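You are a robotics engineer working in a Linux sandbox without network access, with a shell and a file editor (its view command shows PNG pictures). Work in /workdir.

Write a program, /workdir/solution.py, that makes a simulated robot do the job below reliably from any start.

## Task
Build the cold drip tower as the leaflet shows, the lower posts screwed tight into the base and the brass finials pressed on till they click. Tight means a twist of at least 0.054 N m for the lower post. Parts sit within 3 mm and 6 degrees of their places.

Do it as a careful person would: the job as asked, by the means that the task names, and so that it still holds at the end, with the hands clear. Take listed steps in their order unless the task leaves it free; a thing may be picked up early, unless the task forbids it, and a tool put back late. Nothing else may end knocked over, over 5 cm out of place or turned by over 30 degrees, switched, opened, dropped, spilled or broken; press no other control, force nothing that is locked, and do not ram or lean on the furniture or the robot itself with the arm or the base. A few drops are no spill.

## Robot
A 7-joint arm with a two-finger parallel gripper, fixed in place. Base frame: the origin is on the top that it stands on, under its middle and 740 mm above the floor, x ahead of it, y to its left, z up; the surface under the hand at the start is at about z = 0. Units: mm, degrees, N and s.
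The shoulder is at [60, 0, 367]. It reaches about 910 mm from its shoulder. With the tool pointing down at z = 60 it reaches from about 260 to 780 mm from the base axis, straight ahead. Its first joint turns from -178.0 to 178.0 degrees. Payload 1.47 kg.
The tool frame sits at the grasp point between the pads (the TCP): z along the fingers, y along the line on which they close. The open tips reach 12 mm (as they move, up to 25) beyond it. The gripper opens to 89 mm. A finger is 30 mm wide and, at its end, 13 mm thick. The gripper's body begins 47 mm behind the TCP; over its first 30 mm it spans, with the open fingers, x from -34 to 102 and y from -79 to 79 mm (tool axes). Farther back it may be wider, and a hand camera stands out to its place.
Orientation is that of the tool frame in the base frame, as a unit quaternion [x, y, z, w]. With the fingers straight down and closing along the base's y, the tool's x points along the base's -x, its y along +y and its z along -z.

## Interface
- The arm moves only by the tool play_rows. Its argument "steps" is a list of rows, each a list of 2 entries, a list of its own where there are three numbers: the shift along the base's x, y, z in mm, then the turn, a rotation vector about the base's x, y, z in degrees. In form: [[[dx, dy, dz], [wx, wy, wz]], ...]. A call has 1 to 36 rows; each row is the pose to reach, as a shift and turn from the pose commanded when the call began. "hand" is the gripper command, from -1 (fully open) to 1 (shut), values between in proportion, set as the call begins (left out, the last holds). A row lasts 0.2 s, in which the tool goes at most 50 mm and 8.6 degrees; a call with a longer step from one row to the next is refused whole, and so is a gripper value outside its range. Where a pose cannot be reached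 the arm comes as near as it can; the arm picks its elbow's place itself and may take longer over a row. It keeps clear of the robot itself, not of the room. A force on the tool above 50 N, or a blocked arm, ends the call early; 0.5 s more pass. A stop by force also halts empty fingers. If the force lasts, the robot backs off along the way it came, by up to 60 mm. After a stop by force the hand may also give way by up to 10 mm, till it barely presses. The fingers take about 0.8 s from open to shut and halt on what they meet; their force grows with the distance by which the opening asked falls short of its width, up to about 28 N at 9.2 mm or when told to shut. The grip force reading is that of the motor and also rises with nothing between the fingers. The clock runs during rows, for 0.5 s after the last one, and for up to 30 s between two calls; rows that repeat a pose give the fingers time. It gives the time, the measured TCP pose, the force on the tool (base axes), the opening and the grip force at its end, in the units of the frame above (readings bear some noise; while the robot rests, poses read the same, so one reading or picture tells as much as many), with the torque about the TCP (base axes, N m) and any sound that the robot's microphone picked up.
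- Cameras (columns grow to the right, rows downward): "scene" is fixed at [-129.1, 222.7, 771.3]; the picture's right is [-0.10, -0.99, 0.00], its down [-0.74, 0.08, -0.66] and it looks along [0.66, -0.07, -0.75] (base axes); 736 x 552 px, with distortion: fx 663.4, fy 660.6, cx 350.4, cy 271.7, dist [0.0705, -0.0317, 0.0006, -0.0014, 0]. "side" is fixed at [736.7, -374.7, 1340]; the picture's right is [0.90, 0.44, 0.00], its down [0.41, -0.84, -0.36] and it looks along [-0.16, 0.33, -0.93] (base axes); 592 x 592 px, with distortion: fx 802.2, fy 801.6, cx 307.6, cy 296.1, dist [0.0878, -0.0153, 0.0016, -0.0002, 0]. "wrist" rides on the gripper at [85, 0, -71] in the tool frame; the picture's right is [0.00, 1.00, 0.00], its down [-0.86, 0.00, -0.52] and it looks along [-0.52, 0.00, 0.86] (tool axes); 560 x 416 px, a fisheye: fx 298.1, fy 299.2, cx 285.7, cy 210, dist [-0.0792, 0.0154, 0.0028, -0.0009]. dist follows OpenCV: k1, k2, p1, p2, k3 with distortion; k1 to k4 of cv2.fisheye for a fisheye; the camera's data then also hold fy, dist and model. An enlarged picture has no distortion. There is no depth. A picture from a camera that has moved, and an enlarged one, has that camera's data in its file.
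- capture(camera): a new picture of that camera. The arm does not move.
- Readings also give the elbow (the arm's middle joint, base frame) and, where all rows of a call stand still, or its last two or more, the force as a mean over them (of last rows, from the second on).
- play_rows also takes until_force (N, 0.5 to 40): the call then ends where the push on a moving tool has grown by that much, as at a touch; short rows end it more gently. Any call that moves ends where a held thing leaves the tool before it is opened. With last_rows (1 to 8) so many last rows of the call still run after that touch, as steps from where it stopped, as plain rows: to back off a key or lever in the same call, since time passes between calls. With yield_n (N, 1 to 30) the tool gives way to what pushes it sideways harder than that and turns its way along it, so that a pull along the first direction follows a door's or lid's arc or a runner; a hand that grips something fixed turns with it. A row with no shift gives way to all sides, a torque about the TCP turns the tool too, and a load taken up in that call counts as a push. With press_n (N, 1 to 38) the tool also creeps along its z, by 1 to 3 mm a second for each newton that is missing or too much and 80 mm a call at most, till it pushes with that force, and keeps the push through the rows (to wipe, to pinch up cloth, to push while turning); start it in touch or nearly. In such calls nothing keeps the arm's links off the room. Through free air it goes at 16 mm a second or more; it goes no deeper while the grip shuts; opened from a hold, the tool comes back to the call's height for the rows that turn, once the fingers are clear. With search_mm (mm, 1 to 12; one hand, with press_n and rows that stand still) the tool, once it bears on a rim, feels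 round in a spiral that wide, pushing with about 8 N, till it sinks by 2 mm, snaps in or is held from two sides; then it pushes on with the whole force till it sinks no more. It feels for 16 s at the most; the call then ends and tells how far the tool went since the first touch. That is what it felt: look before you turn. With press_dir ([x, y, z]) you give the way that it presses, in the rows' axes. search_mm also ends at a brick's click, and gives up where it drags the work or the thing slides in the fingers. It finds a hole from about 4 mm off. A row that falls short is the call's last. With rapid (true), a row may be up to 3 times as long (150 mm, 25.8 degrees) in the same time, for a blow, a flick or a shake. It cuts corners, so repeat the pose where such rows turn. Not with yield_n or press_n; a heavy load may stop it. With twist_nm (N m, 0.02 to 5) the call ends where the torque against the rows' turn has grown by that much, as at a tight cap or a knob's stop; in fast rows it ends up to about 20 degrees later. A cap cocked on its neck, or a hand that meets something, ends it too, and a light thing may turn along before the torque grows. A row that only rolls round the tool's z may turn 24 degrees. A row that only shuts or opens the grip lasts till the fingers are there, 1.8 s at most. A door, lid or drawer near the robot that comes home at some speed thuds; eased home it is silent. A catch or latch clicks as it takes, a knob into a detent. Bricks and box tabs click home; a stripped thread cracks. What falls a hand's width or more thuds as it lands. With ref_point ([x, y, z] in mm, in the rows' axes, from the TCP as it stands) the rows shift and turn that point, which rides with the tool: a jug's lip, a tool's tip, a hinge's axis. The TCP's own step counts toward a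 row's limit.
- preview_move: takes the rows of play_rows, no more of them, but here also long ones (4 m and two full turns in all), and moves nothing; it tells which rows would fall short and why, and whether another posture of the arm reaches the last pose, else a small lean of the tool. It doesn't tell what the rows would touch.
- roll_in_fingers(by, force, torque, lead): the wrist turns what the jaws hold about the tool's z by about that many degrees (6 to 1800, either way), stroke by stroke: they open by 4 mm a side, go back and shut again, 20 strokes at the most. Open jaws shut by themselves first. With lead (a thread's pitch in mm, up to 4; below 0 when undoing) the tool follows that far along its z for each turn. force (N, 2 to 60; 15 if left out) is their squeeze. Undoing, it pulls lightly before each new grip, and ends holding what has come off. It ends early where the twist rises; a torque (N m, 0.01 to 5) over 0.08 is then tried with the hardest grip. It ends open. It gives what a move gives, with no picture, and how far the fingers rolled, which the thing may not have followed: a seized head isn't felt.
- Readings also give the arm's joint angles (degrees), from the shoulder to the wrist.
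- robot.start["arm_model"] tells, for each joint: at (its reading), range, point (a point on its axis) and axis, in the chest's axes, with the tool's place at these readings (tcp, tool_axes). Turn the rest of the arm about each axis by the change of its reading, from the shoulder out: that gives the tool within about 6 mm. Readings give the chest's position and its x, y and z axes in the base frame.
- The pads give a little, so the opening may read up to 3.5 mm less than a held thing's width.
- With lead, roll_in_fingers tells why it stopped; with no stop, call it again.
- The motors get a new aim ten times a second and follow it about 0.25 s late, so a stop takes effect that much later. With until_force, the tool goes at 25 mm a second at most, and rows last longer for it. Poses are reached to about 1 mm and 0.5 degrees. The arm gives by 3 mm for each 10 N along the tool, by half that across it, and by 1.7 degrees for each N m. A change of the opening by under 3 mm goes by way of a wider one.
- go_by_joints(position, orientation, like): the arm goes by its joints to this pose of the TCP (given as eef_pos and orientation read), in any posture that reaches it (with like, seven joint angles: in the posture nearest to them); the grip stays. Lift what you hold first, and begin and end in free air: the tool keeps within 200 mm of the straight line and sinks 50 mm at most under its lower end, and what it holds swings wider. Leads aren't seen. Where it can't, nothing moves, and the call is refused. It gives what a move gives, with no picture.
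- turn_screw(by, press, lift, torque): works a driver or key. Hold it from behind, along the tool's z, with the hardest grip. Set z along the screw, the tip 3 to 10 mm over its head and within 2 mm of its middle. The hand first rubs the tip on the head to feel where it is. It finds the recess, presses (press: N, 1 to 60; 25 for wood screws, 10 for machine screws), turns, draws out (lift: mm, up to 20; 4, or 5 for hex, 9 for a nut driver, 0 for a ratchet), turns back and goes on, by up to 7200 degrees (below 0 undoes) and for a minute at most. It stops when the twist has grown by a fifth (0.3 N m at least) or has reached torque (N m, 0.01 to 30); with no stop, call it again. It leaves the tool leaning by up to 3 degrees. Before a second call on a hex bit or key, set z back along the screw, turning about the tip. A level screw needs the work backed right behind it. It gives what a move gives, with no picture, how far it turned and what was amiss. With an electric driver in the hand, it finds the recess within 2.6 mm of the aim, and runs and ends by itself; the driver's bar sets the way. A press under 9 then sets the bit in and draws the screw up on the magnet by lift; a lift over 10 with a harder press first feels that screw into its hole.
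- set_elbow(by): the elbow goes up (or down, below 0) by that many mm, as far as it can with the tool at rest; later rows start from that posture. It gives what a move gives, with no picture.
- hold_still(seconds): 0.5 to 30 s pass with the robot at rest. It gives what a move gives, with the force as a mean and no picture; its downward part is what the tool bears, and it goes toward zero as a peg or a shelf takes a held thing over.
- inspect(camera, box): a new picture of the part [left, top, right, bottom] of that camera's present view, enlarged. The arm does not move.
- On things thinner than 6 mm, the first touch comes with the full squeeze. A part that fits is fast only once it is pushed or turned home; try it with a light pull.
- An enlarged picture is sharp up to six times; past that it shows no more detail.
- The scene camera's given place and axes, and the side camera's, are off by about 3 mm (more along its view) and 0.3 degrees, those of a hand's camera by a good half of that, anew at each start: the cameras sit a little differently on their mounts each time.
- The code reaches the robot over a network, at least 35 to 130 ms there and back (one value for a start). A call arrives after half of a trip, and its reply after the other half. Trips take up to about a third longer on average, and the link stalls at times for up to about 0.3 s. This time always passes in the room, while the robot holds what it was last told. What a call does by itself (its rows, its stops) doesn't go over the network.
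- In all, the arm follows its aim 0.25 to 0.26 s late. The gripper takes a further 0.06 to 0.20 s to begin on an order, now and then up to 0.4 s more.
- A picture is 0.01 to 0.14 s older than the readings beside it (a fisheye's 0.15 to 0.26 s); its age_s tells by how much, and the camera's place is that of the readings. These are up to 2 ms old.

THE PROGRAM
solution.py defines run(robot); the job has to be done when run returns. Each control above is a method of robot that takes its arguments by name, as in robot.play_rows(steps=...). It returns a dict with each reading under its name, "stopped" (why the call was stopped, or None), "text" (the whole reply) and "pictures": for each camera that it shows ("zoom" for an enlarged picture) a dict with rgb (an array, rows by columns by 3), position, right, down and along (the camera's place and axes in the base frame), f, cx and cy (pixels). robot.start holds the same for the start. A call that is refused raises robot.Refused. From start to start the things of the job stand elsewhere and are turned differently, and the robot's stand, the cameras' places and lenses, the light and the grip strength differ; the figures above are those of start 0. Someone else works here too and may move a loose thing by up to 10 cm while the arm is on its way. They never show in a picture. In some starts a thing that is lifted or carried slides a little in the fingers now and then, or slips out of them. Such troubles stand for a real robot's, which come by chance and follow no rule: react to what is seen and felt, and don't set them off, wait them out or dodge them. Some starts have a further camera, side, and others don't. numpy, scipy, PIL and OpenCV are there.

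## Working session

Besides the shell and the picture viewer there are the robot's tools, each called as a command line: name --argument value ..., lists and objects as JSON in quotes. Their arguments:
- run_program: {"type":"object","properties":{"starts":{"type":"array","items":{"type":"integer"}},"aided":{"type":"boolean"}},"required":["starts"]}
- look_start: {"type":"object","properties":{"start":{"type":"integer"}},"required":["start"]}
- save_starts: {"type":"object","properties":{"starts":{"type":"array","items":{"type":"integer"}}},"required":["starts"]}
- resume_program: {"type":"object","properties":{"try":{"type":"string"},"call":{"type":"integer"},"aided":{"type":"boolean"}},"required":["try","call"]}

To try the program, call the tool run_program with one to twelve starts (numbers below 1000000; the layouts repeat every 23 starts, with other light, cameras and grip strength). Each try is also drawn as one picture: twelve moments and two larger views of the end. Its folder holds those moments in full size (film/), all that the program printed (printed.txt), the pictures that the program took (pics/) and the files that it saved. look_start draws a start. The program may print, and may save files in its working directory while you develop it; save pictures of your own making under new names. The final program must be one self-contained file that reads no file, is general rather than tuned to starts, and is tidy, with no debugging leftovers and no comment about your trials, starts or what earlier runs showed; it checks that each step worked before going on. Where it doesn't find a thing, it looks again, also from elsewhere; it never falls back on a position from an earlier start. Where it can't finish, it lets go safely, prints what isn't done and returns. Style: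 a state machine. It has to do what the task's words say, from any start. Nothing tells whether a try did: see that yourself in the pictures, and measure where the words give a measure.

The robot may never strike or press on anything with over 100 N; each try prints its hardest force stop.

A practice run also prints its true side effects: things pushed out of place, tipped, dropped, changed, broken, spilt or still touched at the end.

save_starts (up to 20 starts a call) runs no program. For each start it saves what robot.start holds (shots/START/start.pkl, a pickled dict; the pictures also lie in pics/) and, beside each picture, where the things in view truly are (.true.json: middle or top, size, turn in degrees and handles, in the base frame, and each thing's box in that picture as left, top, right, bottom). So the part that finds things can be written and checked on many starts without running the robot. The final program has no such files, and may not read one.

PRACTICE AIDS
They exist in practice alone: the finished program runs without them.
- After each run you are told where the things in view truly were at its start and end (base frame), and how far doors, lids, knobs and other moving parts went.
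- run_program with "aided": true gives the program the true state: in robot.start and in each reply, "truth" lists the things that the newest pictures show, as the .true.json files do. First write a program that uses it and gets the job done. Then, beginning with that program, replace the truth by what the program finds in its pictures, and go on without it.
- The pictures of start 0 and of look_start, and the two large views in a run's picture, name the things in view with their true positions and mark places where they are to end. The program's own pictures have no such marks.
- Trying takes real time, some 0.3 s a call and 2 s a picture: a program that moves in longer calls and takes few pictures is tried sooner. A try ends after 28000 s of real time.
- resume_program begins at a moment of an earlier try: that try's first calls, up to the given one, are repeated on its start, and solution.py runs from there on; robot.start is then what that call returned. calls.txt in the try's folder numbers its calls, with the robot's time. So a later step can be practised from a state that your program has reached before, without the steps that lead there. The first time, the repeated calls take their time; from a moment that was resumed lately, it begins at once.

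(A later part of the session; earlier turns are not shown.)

```bash
cd /workdir; ls; ls dev runs; wc -l src/*.py
```

```text
dev
pics
runs
shots
solution.py
src
start0
tmp
dev:
build.sh
cal.py
core.py
data.py
e1.py
e2.py
e3.py
e4.py
ed.py
err.py
geo.py
h_drop.py
h_hand.py
h_ref.py
h_survey.py
harness.py
held.py
kin.py
kin0.py
mock.py
mont.py
pecks.py
pics.py
pre.py
shapes0.py
show.py
sol.py
sum.sh
sv.py
t1.py
x2.py
x3.py
xlib.py

runs:
003_start11
004_start2
005_start21
006_start21
007_start21
008_start21
009_start17
009_start20
009_start4
009_start6
010_start0
010_start1
010_start10
010_start11
010_start12
010_start2
010_start21
010_start3
010_start5
010_start7
010_start8
010_start9
011_start21
012_start21
013_start21
014_start21
015_start21
016_start21
017_start21
018_start21
019_start21
020_start21
021_start21
023_start6
024_start0
024_start10
024_start11
024_start17
024_start19
024_start2
024_start20
024_start4
025_start0
025_start11
026_start0
026_start25
026_start27
026_start29
027_start33
027_start48
027_start50
027_start52
028_start24
028_start26
028_start28
028_start30
029_start0
030_start31
030_start32
030_start34
030_start35
   477 src/1_geometry.py
   666 src/2_vision.py
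   313 src/3_planning.py
   563 src/4_machine.py
  2019 total
```

```bash
cd /workdir; cat src/1_geometry.py
```

```text
"""Builds the cold drip tower of the leaflet.

The file has four sections: geometry, vision, planning and the state machine that does the job.
Lengths are in mm and angles in degrees. A pose is a 4 x 4 matrix in the robot's base frame.
"""
import heapq
import itertools
import re
from collections import Counter, namedtuple
from functools import cache, cached_property

import cv2
import numpy as np
from numpy.linalg import inv, norm
from scipy import fft, ndimage
from scipy.spatial.transform import Rotation

# ------------------------------------------------------------------------------------------------
# Geometry
# ------------------------------------------------------------------------------------------------

X, Y, Z = np.eye(3)


def unit(vectors):
    vectors = np.asarray(vectors, float)
    return vectors / (norm(vectors, axis=-1, keepdims=True) + 1e-12)


def shift(offset):
    offset = np.asarray(offset, float)
    pose = np.tile(np.eye(4), offset.shape[:-1] + (1, 1))
    pose[..., :3, 3] = offset
    return pose


def turn(axis, degrees):
    angle = np.radians(degrees)[..., None, None]
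    x, y, z = unit(axis)
    cross = np.array([[0, -z, y], [z, 0, -x], [-y, x, 0]])
    pose = shift(np.zeros(angle.shape[:-2] + (3,)))
    pose[..., :3, :3] += np.sin(angle) * cross + (1 - np.cos(angle)) * cross @ cross
    return pose


def frame(origin, axis, across=Y):
    """The pose at origin whose z is axis and whose y is as near to across as may be."""
    pose, z = shift(origin), unit(axis)
    x = unit(np.cross(across, z))
    pose[:3, :3] = np.column_stack([x, np.cross(z, x), z])
    return pose


def transform(pose, points):
    return np.asarray(points, float) @ np.swapaxes(pose[..., :3, :3], -1, -2) + (
        pose[:3, 3] if pose.ndim == 2 else pose[..., None, :3, 3])


def twist(start, goal):
    """The shift and the rotation vector that lead from one pose to another."""
    rotation = cv2.Rodrigues(goal[:3, :3] @ start[:3, :3].T)[0].ravel()
    return np.r_[goal[:3, 3] - start[:3, 3], np.degrees(rotation)]


def twisted(pose, change):
    result = shift(pose[:3, 3] + change[:3])
    result[:3, :3] = cv2.Rodrigues(np.radians(change[3:]))[0] @ pose[:3, :3]
    return result


def angle_between(a, b):
    return np.degrees(np.arccos(np.clip(np.sum(unit(a) * unit(b), -1), -1, 1)))


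def circle(count):
    angles = np.linspace(0, 2 * np.pi, count, endpoint=False)
    return np.column_stack([np.cos(angles), np.sin(angles), np.zeros(count)])


def lattice(*axes):
    return np.stack(np.meshgrid(*axes, indexing="ij"), -1).astype(float)


BRASS, WALNUT, GLASS, PALE = range(4)
NEAR = 40.0  # clearances beyond this are not told apart


class Shape:
    """A thing that is round about its z axis, given by its outline of (radius, height) corners.

    brass lists the spans of height that are of brass. rings lists further circles that show on
    it, as (x, y, height, radius). grips lists the spans of height that the fingers may hold.
    """

    def __init__(self, name, material, outline, brass=(), rings=(), grips=()):
        self.name, self.material, self.rings, self.grips = name, material, rings, grips
        self.outline = np.array(outline, float)
        self.sides = np.diff(self.outline, axis=0)
        self.normals = unit(self.sides[:, ::-1] * [1, -1])
        self.radius, self.height = self.outline.max(0)
        self.size = np.hypot(self.radius, self.height / 2)
        self.circles = self.outline[:, :1, None] * circle(20) + self.outline[:, 1:, None] * Z
        self.holes = np.array([ring[:3] for ring in rings if ring[0] or ring[1]])
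        self.bands = [(i, BRASS if any(a <= low < b for a, b in brass) else material)
                      for i, low in enumerate(self.outline[:-1, 1]) if self.sides[i, 1] > 0]
        self.materials = sorted({material for _, material in self.bands})

    @cached_property
    def distances(self):
        """The signed distance to the outline, by half millimetres of radius and height."""
        grid = lattice(np.arange(0, self.radius + NEAR, 0.5), np.arange(-NEAR, self.height + NEAR, 0.5))
        distance, inside = np.full(grid.shape[:2], np.inf), np.zeros(grid.shape[:2], bool)
        for corner, side in zip(self.outline, self.sides):
            offset = grid - corner
            along = np.clip(offset @ side / (side @ side), 0, 1)
            distance = np.minimum(distance, norm(offset - along[..., None] * side, axis=-1))
            if side[1]:
                level = (offset[..., 1] + 1e-3) / side[1]
                inside ^= (level >= 0) & (level < 1) & (offset[..., 0] < level * side[0])
        return np.where(inside, -distance, distance)

    @cached_property
    def skin(self):
        """Points all over the outside, as balls of no radius."""
        points = []
        for i, _ in self.bands:
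            count = 2 + int(norm(self.sides[i]) / 12)
            for radius, height in np.linspace(self.outline[i], self.outline[i + 1], count):
                points.append(circle(6 + int(radius / 2)) * radius + height * Z)
        points = np.concatenate(points)
        points = points[np.unique(np.round(points / 2.5), axis=0, return_index=True)[1]]
        return np.c_[points, np.zeros(len(points))]

    @cached_property
    def resting_lean(self):
        """The angle from upright at which the shape lies on its side."""
        leans = np.arange(50, 131)
        ups = np.column_stack([-np.sin(np.radians(leans)), np.cos(np.radians(leans))])
        return leans[np.argmax(np.min(ups @ (self.outline - [0, self.height / 2]).T, 1))]

    def distance(self, points):
        cell = 2 * np.array([np.hypot(points[:, 0], points[:, 1]), points[:, 2] + NEAR])
        inner = np.clip(np.rint(cell), 0, np.array(self.distances.shape)[:, None] - 1).astype(int)
        distance = self.distances[inner[0], inner[1]] + np.abs(cell - inner).max(0) / 2
        inside = np.flatnonzero(distance < 0)
        if len(self.holes) and len(inside):
            from_holes = norm(points[inside, None, :2] - self.holes[:, :2], axis=2).min(1)
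            distance[inside] = np.maximum(distance[inside], 4.5 - from_holes)
        return distance

    def hides(self, points, eye):
        """Which of the points this shape hides from the eye."""
        ray = eye - points
        rise = np.where(np.abs(ray[:, 2:]) < 1e-4, 1e-4, ray[:, 2:])
        first, span = (self.outline[:-1, 1] - points[:, 2:]) / rise, self.sides[:, 1] / rise
        x, y = points[:, :1] + first * ray[:, :1], points[:, 1:2] + first * ray[:, 1:2]
        dx, dy = span * ray[:, :1], span * ray[:, 1:2]
        r, dr = self.outline[:-1, 0], self.sides[:, 0]
        a, b, c = dx * dx + dy * dy - dr * dr + 1e-12, x * dx + y * dy - r * dr, x * x + y * y - r * r
        square = b * b - a * c
        roots = (-b + np.multiply.outer([1, -1], np.sqrt(np.maximum(square, 0)))) / a
        way = first + roots * span
        return ((square > 0) & (roots >= 0) & (roots <= 1) & (way > 0) & (way < 1)).any((0, 2))

    def contour(self, eye, gap):
        """Points, gap apart, on the edges that the eye sees, and the edges' directions there."""
        reach, bearing = np.hypot(eye[0], eye[1]) + 1e-9, np.arctan2(eye[1], eye[0])
        found = []
        for (r, h), before, after in zip(self.outline[1:-1], self.normals, self.normals[1:]):
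            out = circle(max(10, int(2 * np.pi * r / gap)))
            if before @ after > 0.8:
                sight = np.column_stack([out @ eye - r, np.full(len(out), eye[2] - h)])
                out = out[(sight @ before) * (sight @ after) < 0]
            normal = unit(before + after)
            found.append((out * r + h * Z, np.cross(Z, out), out * normal[0] + normal[1] * Z))
        for (r, h), (dr, dh), (nr, nh) in zip(self.outline, self.sides, self.normals):
            if dh == 0 or (dh < 0 and self.material != GLASS):
                continue
            cosine = (nr * r - nh * (eye[2] - h)) / (nr * reach)
            count = max(1, int(np.hypot(dr, dh) / gap))
            share = (np.arange(count)[:, None] + 0.5) / count
            for side in (1, -1) if abs(cosine) < 1 else ():
                angle = bearing + side * np.arccos(cosine)
                out = np.tile([np.cos(angle), np.sin(angle), 0], (count, 1))
                found.append(((r + share * dr) * out + (h + share * dh) * Z,
                              unit(dr * out + dh * Z), nr * out + nh * Z))
        for x, y, h, r in self.rings:
            out = circle(max(10, int(2 * np.pi * r / gap)))
            found.append((out * r + [x, y, h], np.cross(Z, out), 0 * out + Z if x or y else out))
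        points, directions, normals = map(np.concatenate, zip(*found))
        if self.material == GLASS:
            return points, directions
        seen = ~self.hides(points + 0.12 * normals, eye)
        return points[seen], directions[seen]


class Block:
    """A box with rounded corners, about the origin."""

    def __init__(self, half, rounding=0.0):
        self.half, self.rounding = np.array(half, float), rounding
        self.height, self.size = 0.0, norm(half) + rounding

    def distance(self, points):
        beyond = np.abs(points) - self.half
        return norm(np.maximum(beyond, 0), axis=1) + np.minimum(beyond.max(1), 0) - self.rounding


class Body:
    """A shape at a pose, with the views in which it was seen there."""

    def __init__(self, shape, pose, views=()):
        self.shape, self.pose, self.views = shape, pose, list(views)

    @property
    def axis(self):
        return self.pose[:3, 2]

    @property
    def centre(self):
        return self.pose[:3, 3] + self.axis * self.shape.height / 2

    @property
    def skin(self):
        return carried(self.pose, self.shape.skin)

    def local(self, points):
        return (points - self.pose[:3, 3]) @ self.pose[:3, :3]


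def posed(shape, centre, axis):
    """A body with that centre and axis, and with its y axis level."""
    across = np.cross(Z, axis)
    origin = centre - unit(axis) * shape.height / 2
    return Body(shape, frame(origin, axis, across if norm(across) > 1e-6 else Y))


def clearance(balls, bodies):
    """The least gap between each set of balls (x, y, z, radius) and the bodies."""
    flat = balls.reshape(-1, 4)
    points, radii = flat[:, :3], flat[:, 3]
    gaps = np.full(len(flat), NEAR)
    squares = np.einsum("ij,ij->i", points, points)
    centres, sizes = np.array([body.centre for body in bodies]), [body.shape.size for body in bodies]
    reach = radii.max(initial=0) + NEAR
    beyond = centres - centres.clip(points.min(0, initial=np.inf), points.max(0, initial=-np.inf))
    for i in np.flatnonzero(norm(beyond, axis=1) < np.add(sizes, reach)):
        body, centre = bodies[i], centres[i]
        apart = squares - 2 * (points @ centre) + centre @ centre
        near = np.flatnonzero(apart < (radii + body.shape.size + NEAR) ** 2)
        if len(near):
            distance = body.shape.distance(body.local(points[near]))
            gaps[near] = np.minimum(gaps[near], distance - radii[near])
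    return gaps.reshape(balls.shape[:-1]).min(-1)


def carried(poses, balls):
    """The balls (x, y, z, radius) as they lie when their frame is at each of the poses."""
    centres = transform(poses, balls[:, :3])
    return np.concatenate([centres, np.broadcast_to(balls[:, 3:], centres.shape[:-1] + (1,))], -1)


# The kit's parts.

CORNERS = 58 * circle(12)[[3, 7, 11]]  # where the posts stand, from the tower's axis


def corner_rings(height, radius):
    return [(x, y, height, radius) for x, y, _ in CORNERS]


BASE = Shape("base", WALNUT, [(0, 0), (75.7, 0), (75.7, 20), (29, 20), (29, 11), (0, 11)],
             rings=corner_rings(20, 4.3) + corner_rings(20, 6.3) + [(0, 0, 11.3, 75.7)])
CARAFE = Shape("carafe", GLASS, [
    (0, 0), (26, 0), (28, 2), (28, 44), (21, 58), (21, 62), (23, 68), (21, 68), (19, 62), (19, 58),
    (26, 44), (26, 4), (0, 4)], grips=[(10, 44)])
LOWER = Shape("lower post", WALNUT, [
    (0, 0), (4, 0), (4, 11), (7.5, 11), (7.5, 99), (4, 99), (4, 121.7), (2.7, 123), (0, 123)],
    brass=[(0, 11), (99, 123)], grips=[(45, 99)])
WIDE = Shape("wide shelf", WALNUT, [(23.8, 0), (71, 0), (71, 8), (23.8, 8), (23.8, 0)],
             rings=corner_rings(8, 4.75))
GROUNDS = Shape("grounds glass", GLASS, [
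    (2, 0), (5, 0), (5, 6), (21.5, 6), (23, 7.5), (23, 30), (27, 30), (27, 63.3), (24.6, 63.3),
    (24.6, 34), (20.6, 34), (20.6, 9.5), (2, 9.5), (2, 0)], grips=[(32, 63)])
FILTER = Shape("filter", PALE, [
    (0, 0), (18.3, 0), (19.5, 1.2), (19.5, 4.7), (2, 4.7), (2, 32), (6, 32), (6, 42.5), (4.5, 44),
    (0, 44)], grips=[(32, 43)])
SPREADER = Shape("spreader", PALE, [
    (0, 0), (22.5, 0), (24, 1.5), (24, 6), (27, 6), (27, 8.8), (10, 8.8), (10, 21), (7, 21), (7, 9),
    (0, 9)], grips=[(10, 21)])
UPPER = Shape("upper post", WALNUT, [
    (0, 0), (7.5, 0), (7.5, 18), (7.5, 80), (4, 80), (4, 98.8), (2.8, 100), (0, 100)],
    brass=[(0, 18), (80, 100)], rings=[(0, 0, 18, 7.5)], grips=[(30, 80)])
NARROW = Shape("narrow shelf", WALNUT, [(12.7, 0), (71, 0), (71, 8), (12.7, 8), (12.7, 0)],
               rings=corner_rings(8, 4.75))
FINIAL = Shape("finial", BRASS, [
    (0, 0), (8, 0), (8, 11), (8.85, 13.3), (9.1, 15.3), (8.65, 18.1), (7.35, 20.65), (5.35, 22.65),
    (2.8, 23.95), (0, 24.4)], grips=[(5, 19)])
VALVE = Shape("valve", BRASS, [
    (0, 0), (2, 0), (3, 1), (3, 10), (10, 10), (12, 12), (12, 30.3), (17, 30.3), (17, 44.6), (16, 46),
    (11.6, 46), (10.4, 45), (10.4, 32), (0, 32)], grips=[(32, 45), (13, 29)])
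WATER = Shape("water glass", GLASS, [
    (7, 0), (10, 0), (10, 16), (29, 34), (29, 86), (26.7, 86), (26.7, 35), (7, 17), (7, 0)],
    rings=[(0, 0, height, 29) for height in (46, 60, 74)], grips=[(36, 86)])
LID = Shape("lid", WALNUT, [
    (0, 0), (24.7, 0), (26.2, 1.5), (26.2, 7.5), (29, 7.5), (29, 12), (27.5, 13.5), (8, 13.5),
    (8, 27.2), (6.2, 29), (0, 29)], brass=[(13.5, 29)], grips=[(15, 28)])

POSTS = (LOWER, UPPER)
STEADY = (CARAFE, WIDE, FILTER, SPREADER, UPPER, NARROW, FINIAL, LID)  # may be stood on the board

# The leaflet's steps. A part's foot ends at offset from the foot of the part that it sits on: that
# of an earlier step, or the base (None). It goes in by entry on its way there, and is let go when
# short of it by short: a lower post has still to be screwed in, and the filter is out of reach.
Step = namedtuple("Step", "shape support offset entry short", defaults=[0])
STEPS = [
    Step(CARAFE, None, 11 * Z, 9),
    *[Step(LOWER, None, corner + 9 * Z, 11, 4) for corner in CORNERS],
    Step(WIDE, None, 108 * Z, 24),
    Step(GROUNDS, 4, -22 * Z, 30),
    Step(FILTER, 5, 9.5 * Z, 54, 18),
    Step(SPREADER, 5, 57.3 * Z, 6),
    *[Step(UPPER, 1 + i, 107 * Z, 16) for i in range(3)],
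    Step(NARROW, None, 196 * Z, 20),
    *[Step(FINIAL, 8 + i, 88 * Z, 12) for i in range(3)],
    Step(VALVE, 11, -22 * Z, 30),
    Step(WATER, 15, 32 * Z, 14),
    Step(LID, 16, 78.5 * Z, 7.5),
]


def nominal_foot(index):
    return 0 * Z if index is None else STEPS[index].offset + nominal_foot(STEPS[index].support)


# The kit's board and the room about it, from the foot of the base: x along the board, y to the wall.

BOARD = np.array([[-377, -96, -12], [382, 219, 0]])
TABLE = np.array([[-650, -133, -52], [540, 564, -12]])
WALL = np.array([[-900, 564, -52], [900, 700, 900]])
WALL_SHELF = np.array([[-600, 224, 653], [540, 564, 690]])
SHELF_OFFSETS = [(-290, -10), (290, -10)]
HOLDERS = [(-150, 62, 17, 12, 8), (150, 62, 15.5, 10.5, 15), (145, -32.5, 17.5, 12.6, 31),
           *[(x, 172, 9, 5, 13) for x in (-135, -85, -35)],
           *[(x, 172, 4, 0, 14) for x in (35, 85, 135)]]  # x, y, outer and inner radius, height
RAILS = [[(x + side - 4, y - 36, 0), (x + side + 4, y + 50, 14)] for x, y in SHELF_OFFSETS for side in (-38, 38)]
UNSEEN_FRONT = np.array([[-400, -133, -12], [540, 564, 135]])  # kept clear of till it has been seen
UNSEEN_BACK = np.array([[-500, 430, -12], [150, 564, 240]])
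WORK_SPACE = np.array([[-400, -140, -10], [440, 330, 110]])
LEAFLET_WIDTH, LEAFLET_HEIGHT, LEAFLET_LEAN = 425, 310, 30


def box(pose, corners):
    low, high = np.array(corners, float)
    return Body(Block((high - low) / 2), pose @ shift((high + low) / 2))


def holder(pose, x, y, outer, inner, height, material=WALNUT):
    outline = [(inner, 0), (outer, 0), (outer, height), (inner, height), (inner, 0)]
    return Body(Shape("holder", material, outline), pose @ shift([x, y, 0]))


# The robot.

SHOULDER = np.array([60.0, 0, 367])
UPPER_ARM, FOREARM, HAND = np.array([[52.5, 0, 293], [-77.5, 0, 342.5], [-76, 0, 246.8]])
JOINTS = [(SHOULDER, Z), (0 * Z, Y), (0 * Z, Z), (UPPER_ARM, Y), (FOREARM, Z), (0 * Z, Y), (HAND, Z)]
JOINT_LOW = np.array([-170, -60, -170, 30, -170, -60, -170])
JOINT_HIGH = np.array([170, 112, 170, 180, 170, 170, 170])
JOINT_STEP = 13  # the most that a joint should turn for a short step of the tool
ARM_BALLS = {
    2: [(-52, 0, 183, 52), (17, 45, 233, 48), (52, 45, 293, 50), (52, 0, 293, 52)],
    3: [(0, -60, 0, 50), (-40, -58, 50, 45), (-70, -20, 105, 45), (-77, 0, 160, 45),
        (-77, -65, 75, 14), (-77, 0, 85, 40)],
    4: [(0, 0, -150, 43), (0, -28, -105, 36), (0, -45, -55, 34), (0, -45, 0, 42)],
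    5: [(0, 0, 0, 42), (0, 35, 0, 42), (-40, 30, -5, 42)]}
HAND_BALLS = [(0, 0, -252, 45), (0, 0, -212, 45), (0, 0, -172, 45), (0, 0, -135, 45), (0, 0, -73, 27),
              (92, 0, -83, 28), (62, 0, -108, 20), (-36, 0, -92, 28), (-36, 0, -120, 28)]
SIDE_BALLS = [(0, 18, -105, 36), (0, 22, -73, 27), (0, 66, -53, 8), (0, 71, -73, 10), (0, 57, -86, 11),
              *[(x * side, y, z, radius) for side in (1, -1)
                for x, y, z, radius in ((16, 40, -54, 9), (16, 14, -55, 9), (14, 36, -80, 13))]]
STAND = [box(np.eye(4), [(-133, -132, 70), (143, 213, 102)]), holder(np.eye(4), 0, 0, 118, 0, 70),
         Body(Block((0, 0, 130), 68), shift([60, 0, 200])),
         Body(Block((0, 0, 450), 32), shift([-103, 163, 500]))]
CAMERA = np.array([85, 0, -71])
FULL_OPENING = 88.9


def fingertip(opening):
    """How far the fingers reach beyond the TCP."""
    return np.sqrt(55 ** 2 - (opening / 2 - 8.985) ** 2) - 30.04


def finger_corners(opening, side):
    tip = fingertip(opening)
    return lattice([-15, 15], side * (opening / 2 + np.array([0, 13])), [tip, tip - 45]).reshape(-1, 3)


def hand_balls(opening):
    """Balls that fill the gripper and its camera, in the tool frame."""
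    half, tip = opening / 2, fingertip(opening)
    balls = [(x, half + 6.5, tip - back, 6.5) for x in (-8.5, 0, 8.5) for back in (6.5, 16, 26, 36)]
    balls += [(x, half + out, tip - back, 0) for x in (-15, 0, 15) for out in (0, 13) for back in (0, 12)
              if x or not back]
    balls += [(x, half + 10, tip - 47, 8) for x in (-5, 5)] + [(0, half + 24, tip - 62, 9)] + SIDE_BALLS
    return np.r_[balls, np.array(balls) * [1, -1, 1, 1], HAND_BALLS]


def link_poses(postures):
    """The poses of the seven links for each posture; the last is the tool's."""
    angles, pose, poses = np.asarray(postures, float) + [0, 0, 0, 0, 0, 0, 180], np.eye(4), []
    for i, (offset, axis) in enumerate(JOINTS):
        pose = pose @ shift(offset) @ turn(axis, angles[..., i])
        poses.append(pose)
    return poses


def arm_balls(postures):
    poses = link_poses(postures)
    return np.concatenate([carried(poses[i], np.array(balls, float)) for i, balls in ARM_BALLS.items()], -2)


def postures_for(tool):
    """Postures that reach the pose, one or two for each of many angles of the last joint."""
    q7 = np.repeat(np.radians(np.arange(-165, 166, 5)), 2)
    branch = np.tile([1, -1], len(q7) // 2)
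    along = tool[:3, 2]
    out = np.cos(q7)[:, None] * tool[:3, 0] - np.sin(q7)[:, None] * tool[:3, 1]
    wrist = tool[:3, 3] - HAND[2] * along + HAND[0] * out - SHOULDER
    span, line = norm(wrist, axis=1), unit(wrist)
    a, b = norm(UPPER_ARM), norm(FOREARM)
    skew_a, skew_b = np.arctan2(*UPPER_ARM[::2]), np.arctan2(*FOREARM[::2])
    ahead, aside = line @ along, np.sum(line * out, 1)
    with np.errstate(invalid="ignore"):
        q4 = np.arccos((span ** 2 - a * a - b * b) / (2 * a * b)) + skew_a - skew_b
        slant = np.arccos((span ** 2 + b * b - a * a) / (2 * span * b)) - skew_b
        q6 = np.arctan2(aside, ahead) + branch * np.arccos(np.cos(slant) / np.hypot(ahead, aside))
    q6 = (q6 + 2) % (2 * np.pi) - 2
    z4 = np.cos(q6)[:, None] * along + np.sin(q6)[:, None] * out
    y4 = np.cross(line, z4) / np.sin(slant)[:, None]
    x4, y6 = np.cross(y4, z4), np.cross(out, along)
    q5 = np.arctan2(-np.sum(y6 * x4, 1), np.sum(y6 * y4, 1))
    z3 = np.cos(q4)[:, None] * z4 - np.sin(q4)[:, None] * x4
    sign = np.where(np.sum(np.cross(Z, z3) * y4, 1) >= 0, 1, -1)
    q2 = sign * np.arccos(np.clip(z3[:, 2], -1, 1))
    q1 = np.arctan2(sign * z3[:, 1], sign * z3[:, 0])
    y2 = np.column_stack([-np.sin(q1), np.cos(q1), 0 * q1])
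    q3 = np.arctan2(-np.sum(y4 * np.cross(y2, z3), 1), np.sum(y4 * y2, 1))
    postures = np.degrees(np.column_stack([q1, q2, q3, q4, q5, q6, q7]))
    facing = np.abs(q1 - np.arctan2(wrist[:, 1], wrist[:, 0])) < np.pi / 2
    return postures[facing & in_range(postures, 4)]


def in_range(postures, spare=0):
    """Whether the joints are within their ends, and the forearm's bulge clear of the shoulder."""
    fold = postures[..., 3] + 12 * np.sin(np.radians(postures[..., 4])).clip(0)
    return np.all((postures > JOINT_LOW + spare) & (postures < JOINT_HIGH - spare), -1) & (fold < 181 - spare)


def follow(posture, goal):
    """The postures that the arm passes when rows lead it straight to the goal, or None if they cannot."""
    start = link_poses(posture)[-1]
    change, postures = twist(start, goal), [posture]
    for share in np.linspace(0, 1, 2 + int(max(norm(change[:3]) / 20, norm(change[3:]) / 5)))[1:]:
        for _ in range(6):
            links = np.array(link_poses(posture))
            error = twist(links[-1], twisted(start, share * change))
            if norm(error) < 0.5:
                break
            axes = np.array([link[:3, :3] @ axis for link, (_, axis) in zip(links, JOINTS)])
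            sweeps = np.radians(np.cross(axes, links[-1, :3, 3] - links[:, :3, 3]))
            posture = posture + np.linalg.lstsq(np.c_[sweeps, axes].T, error, rcond=None)[0]
        if norm(error) >= 0.5 or not in_range(posture) or np.abs(posture - postures[-1]).max() > JOINT_STEP:
            return None
        postures.extend(np.linspace(postures[-1], posture, 4)[1:])
    return np.array(postures)
```

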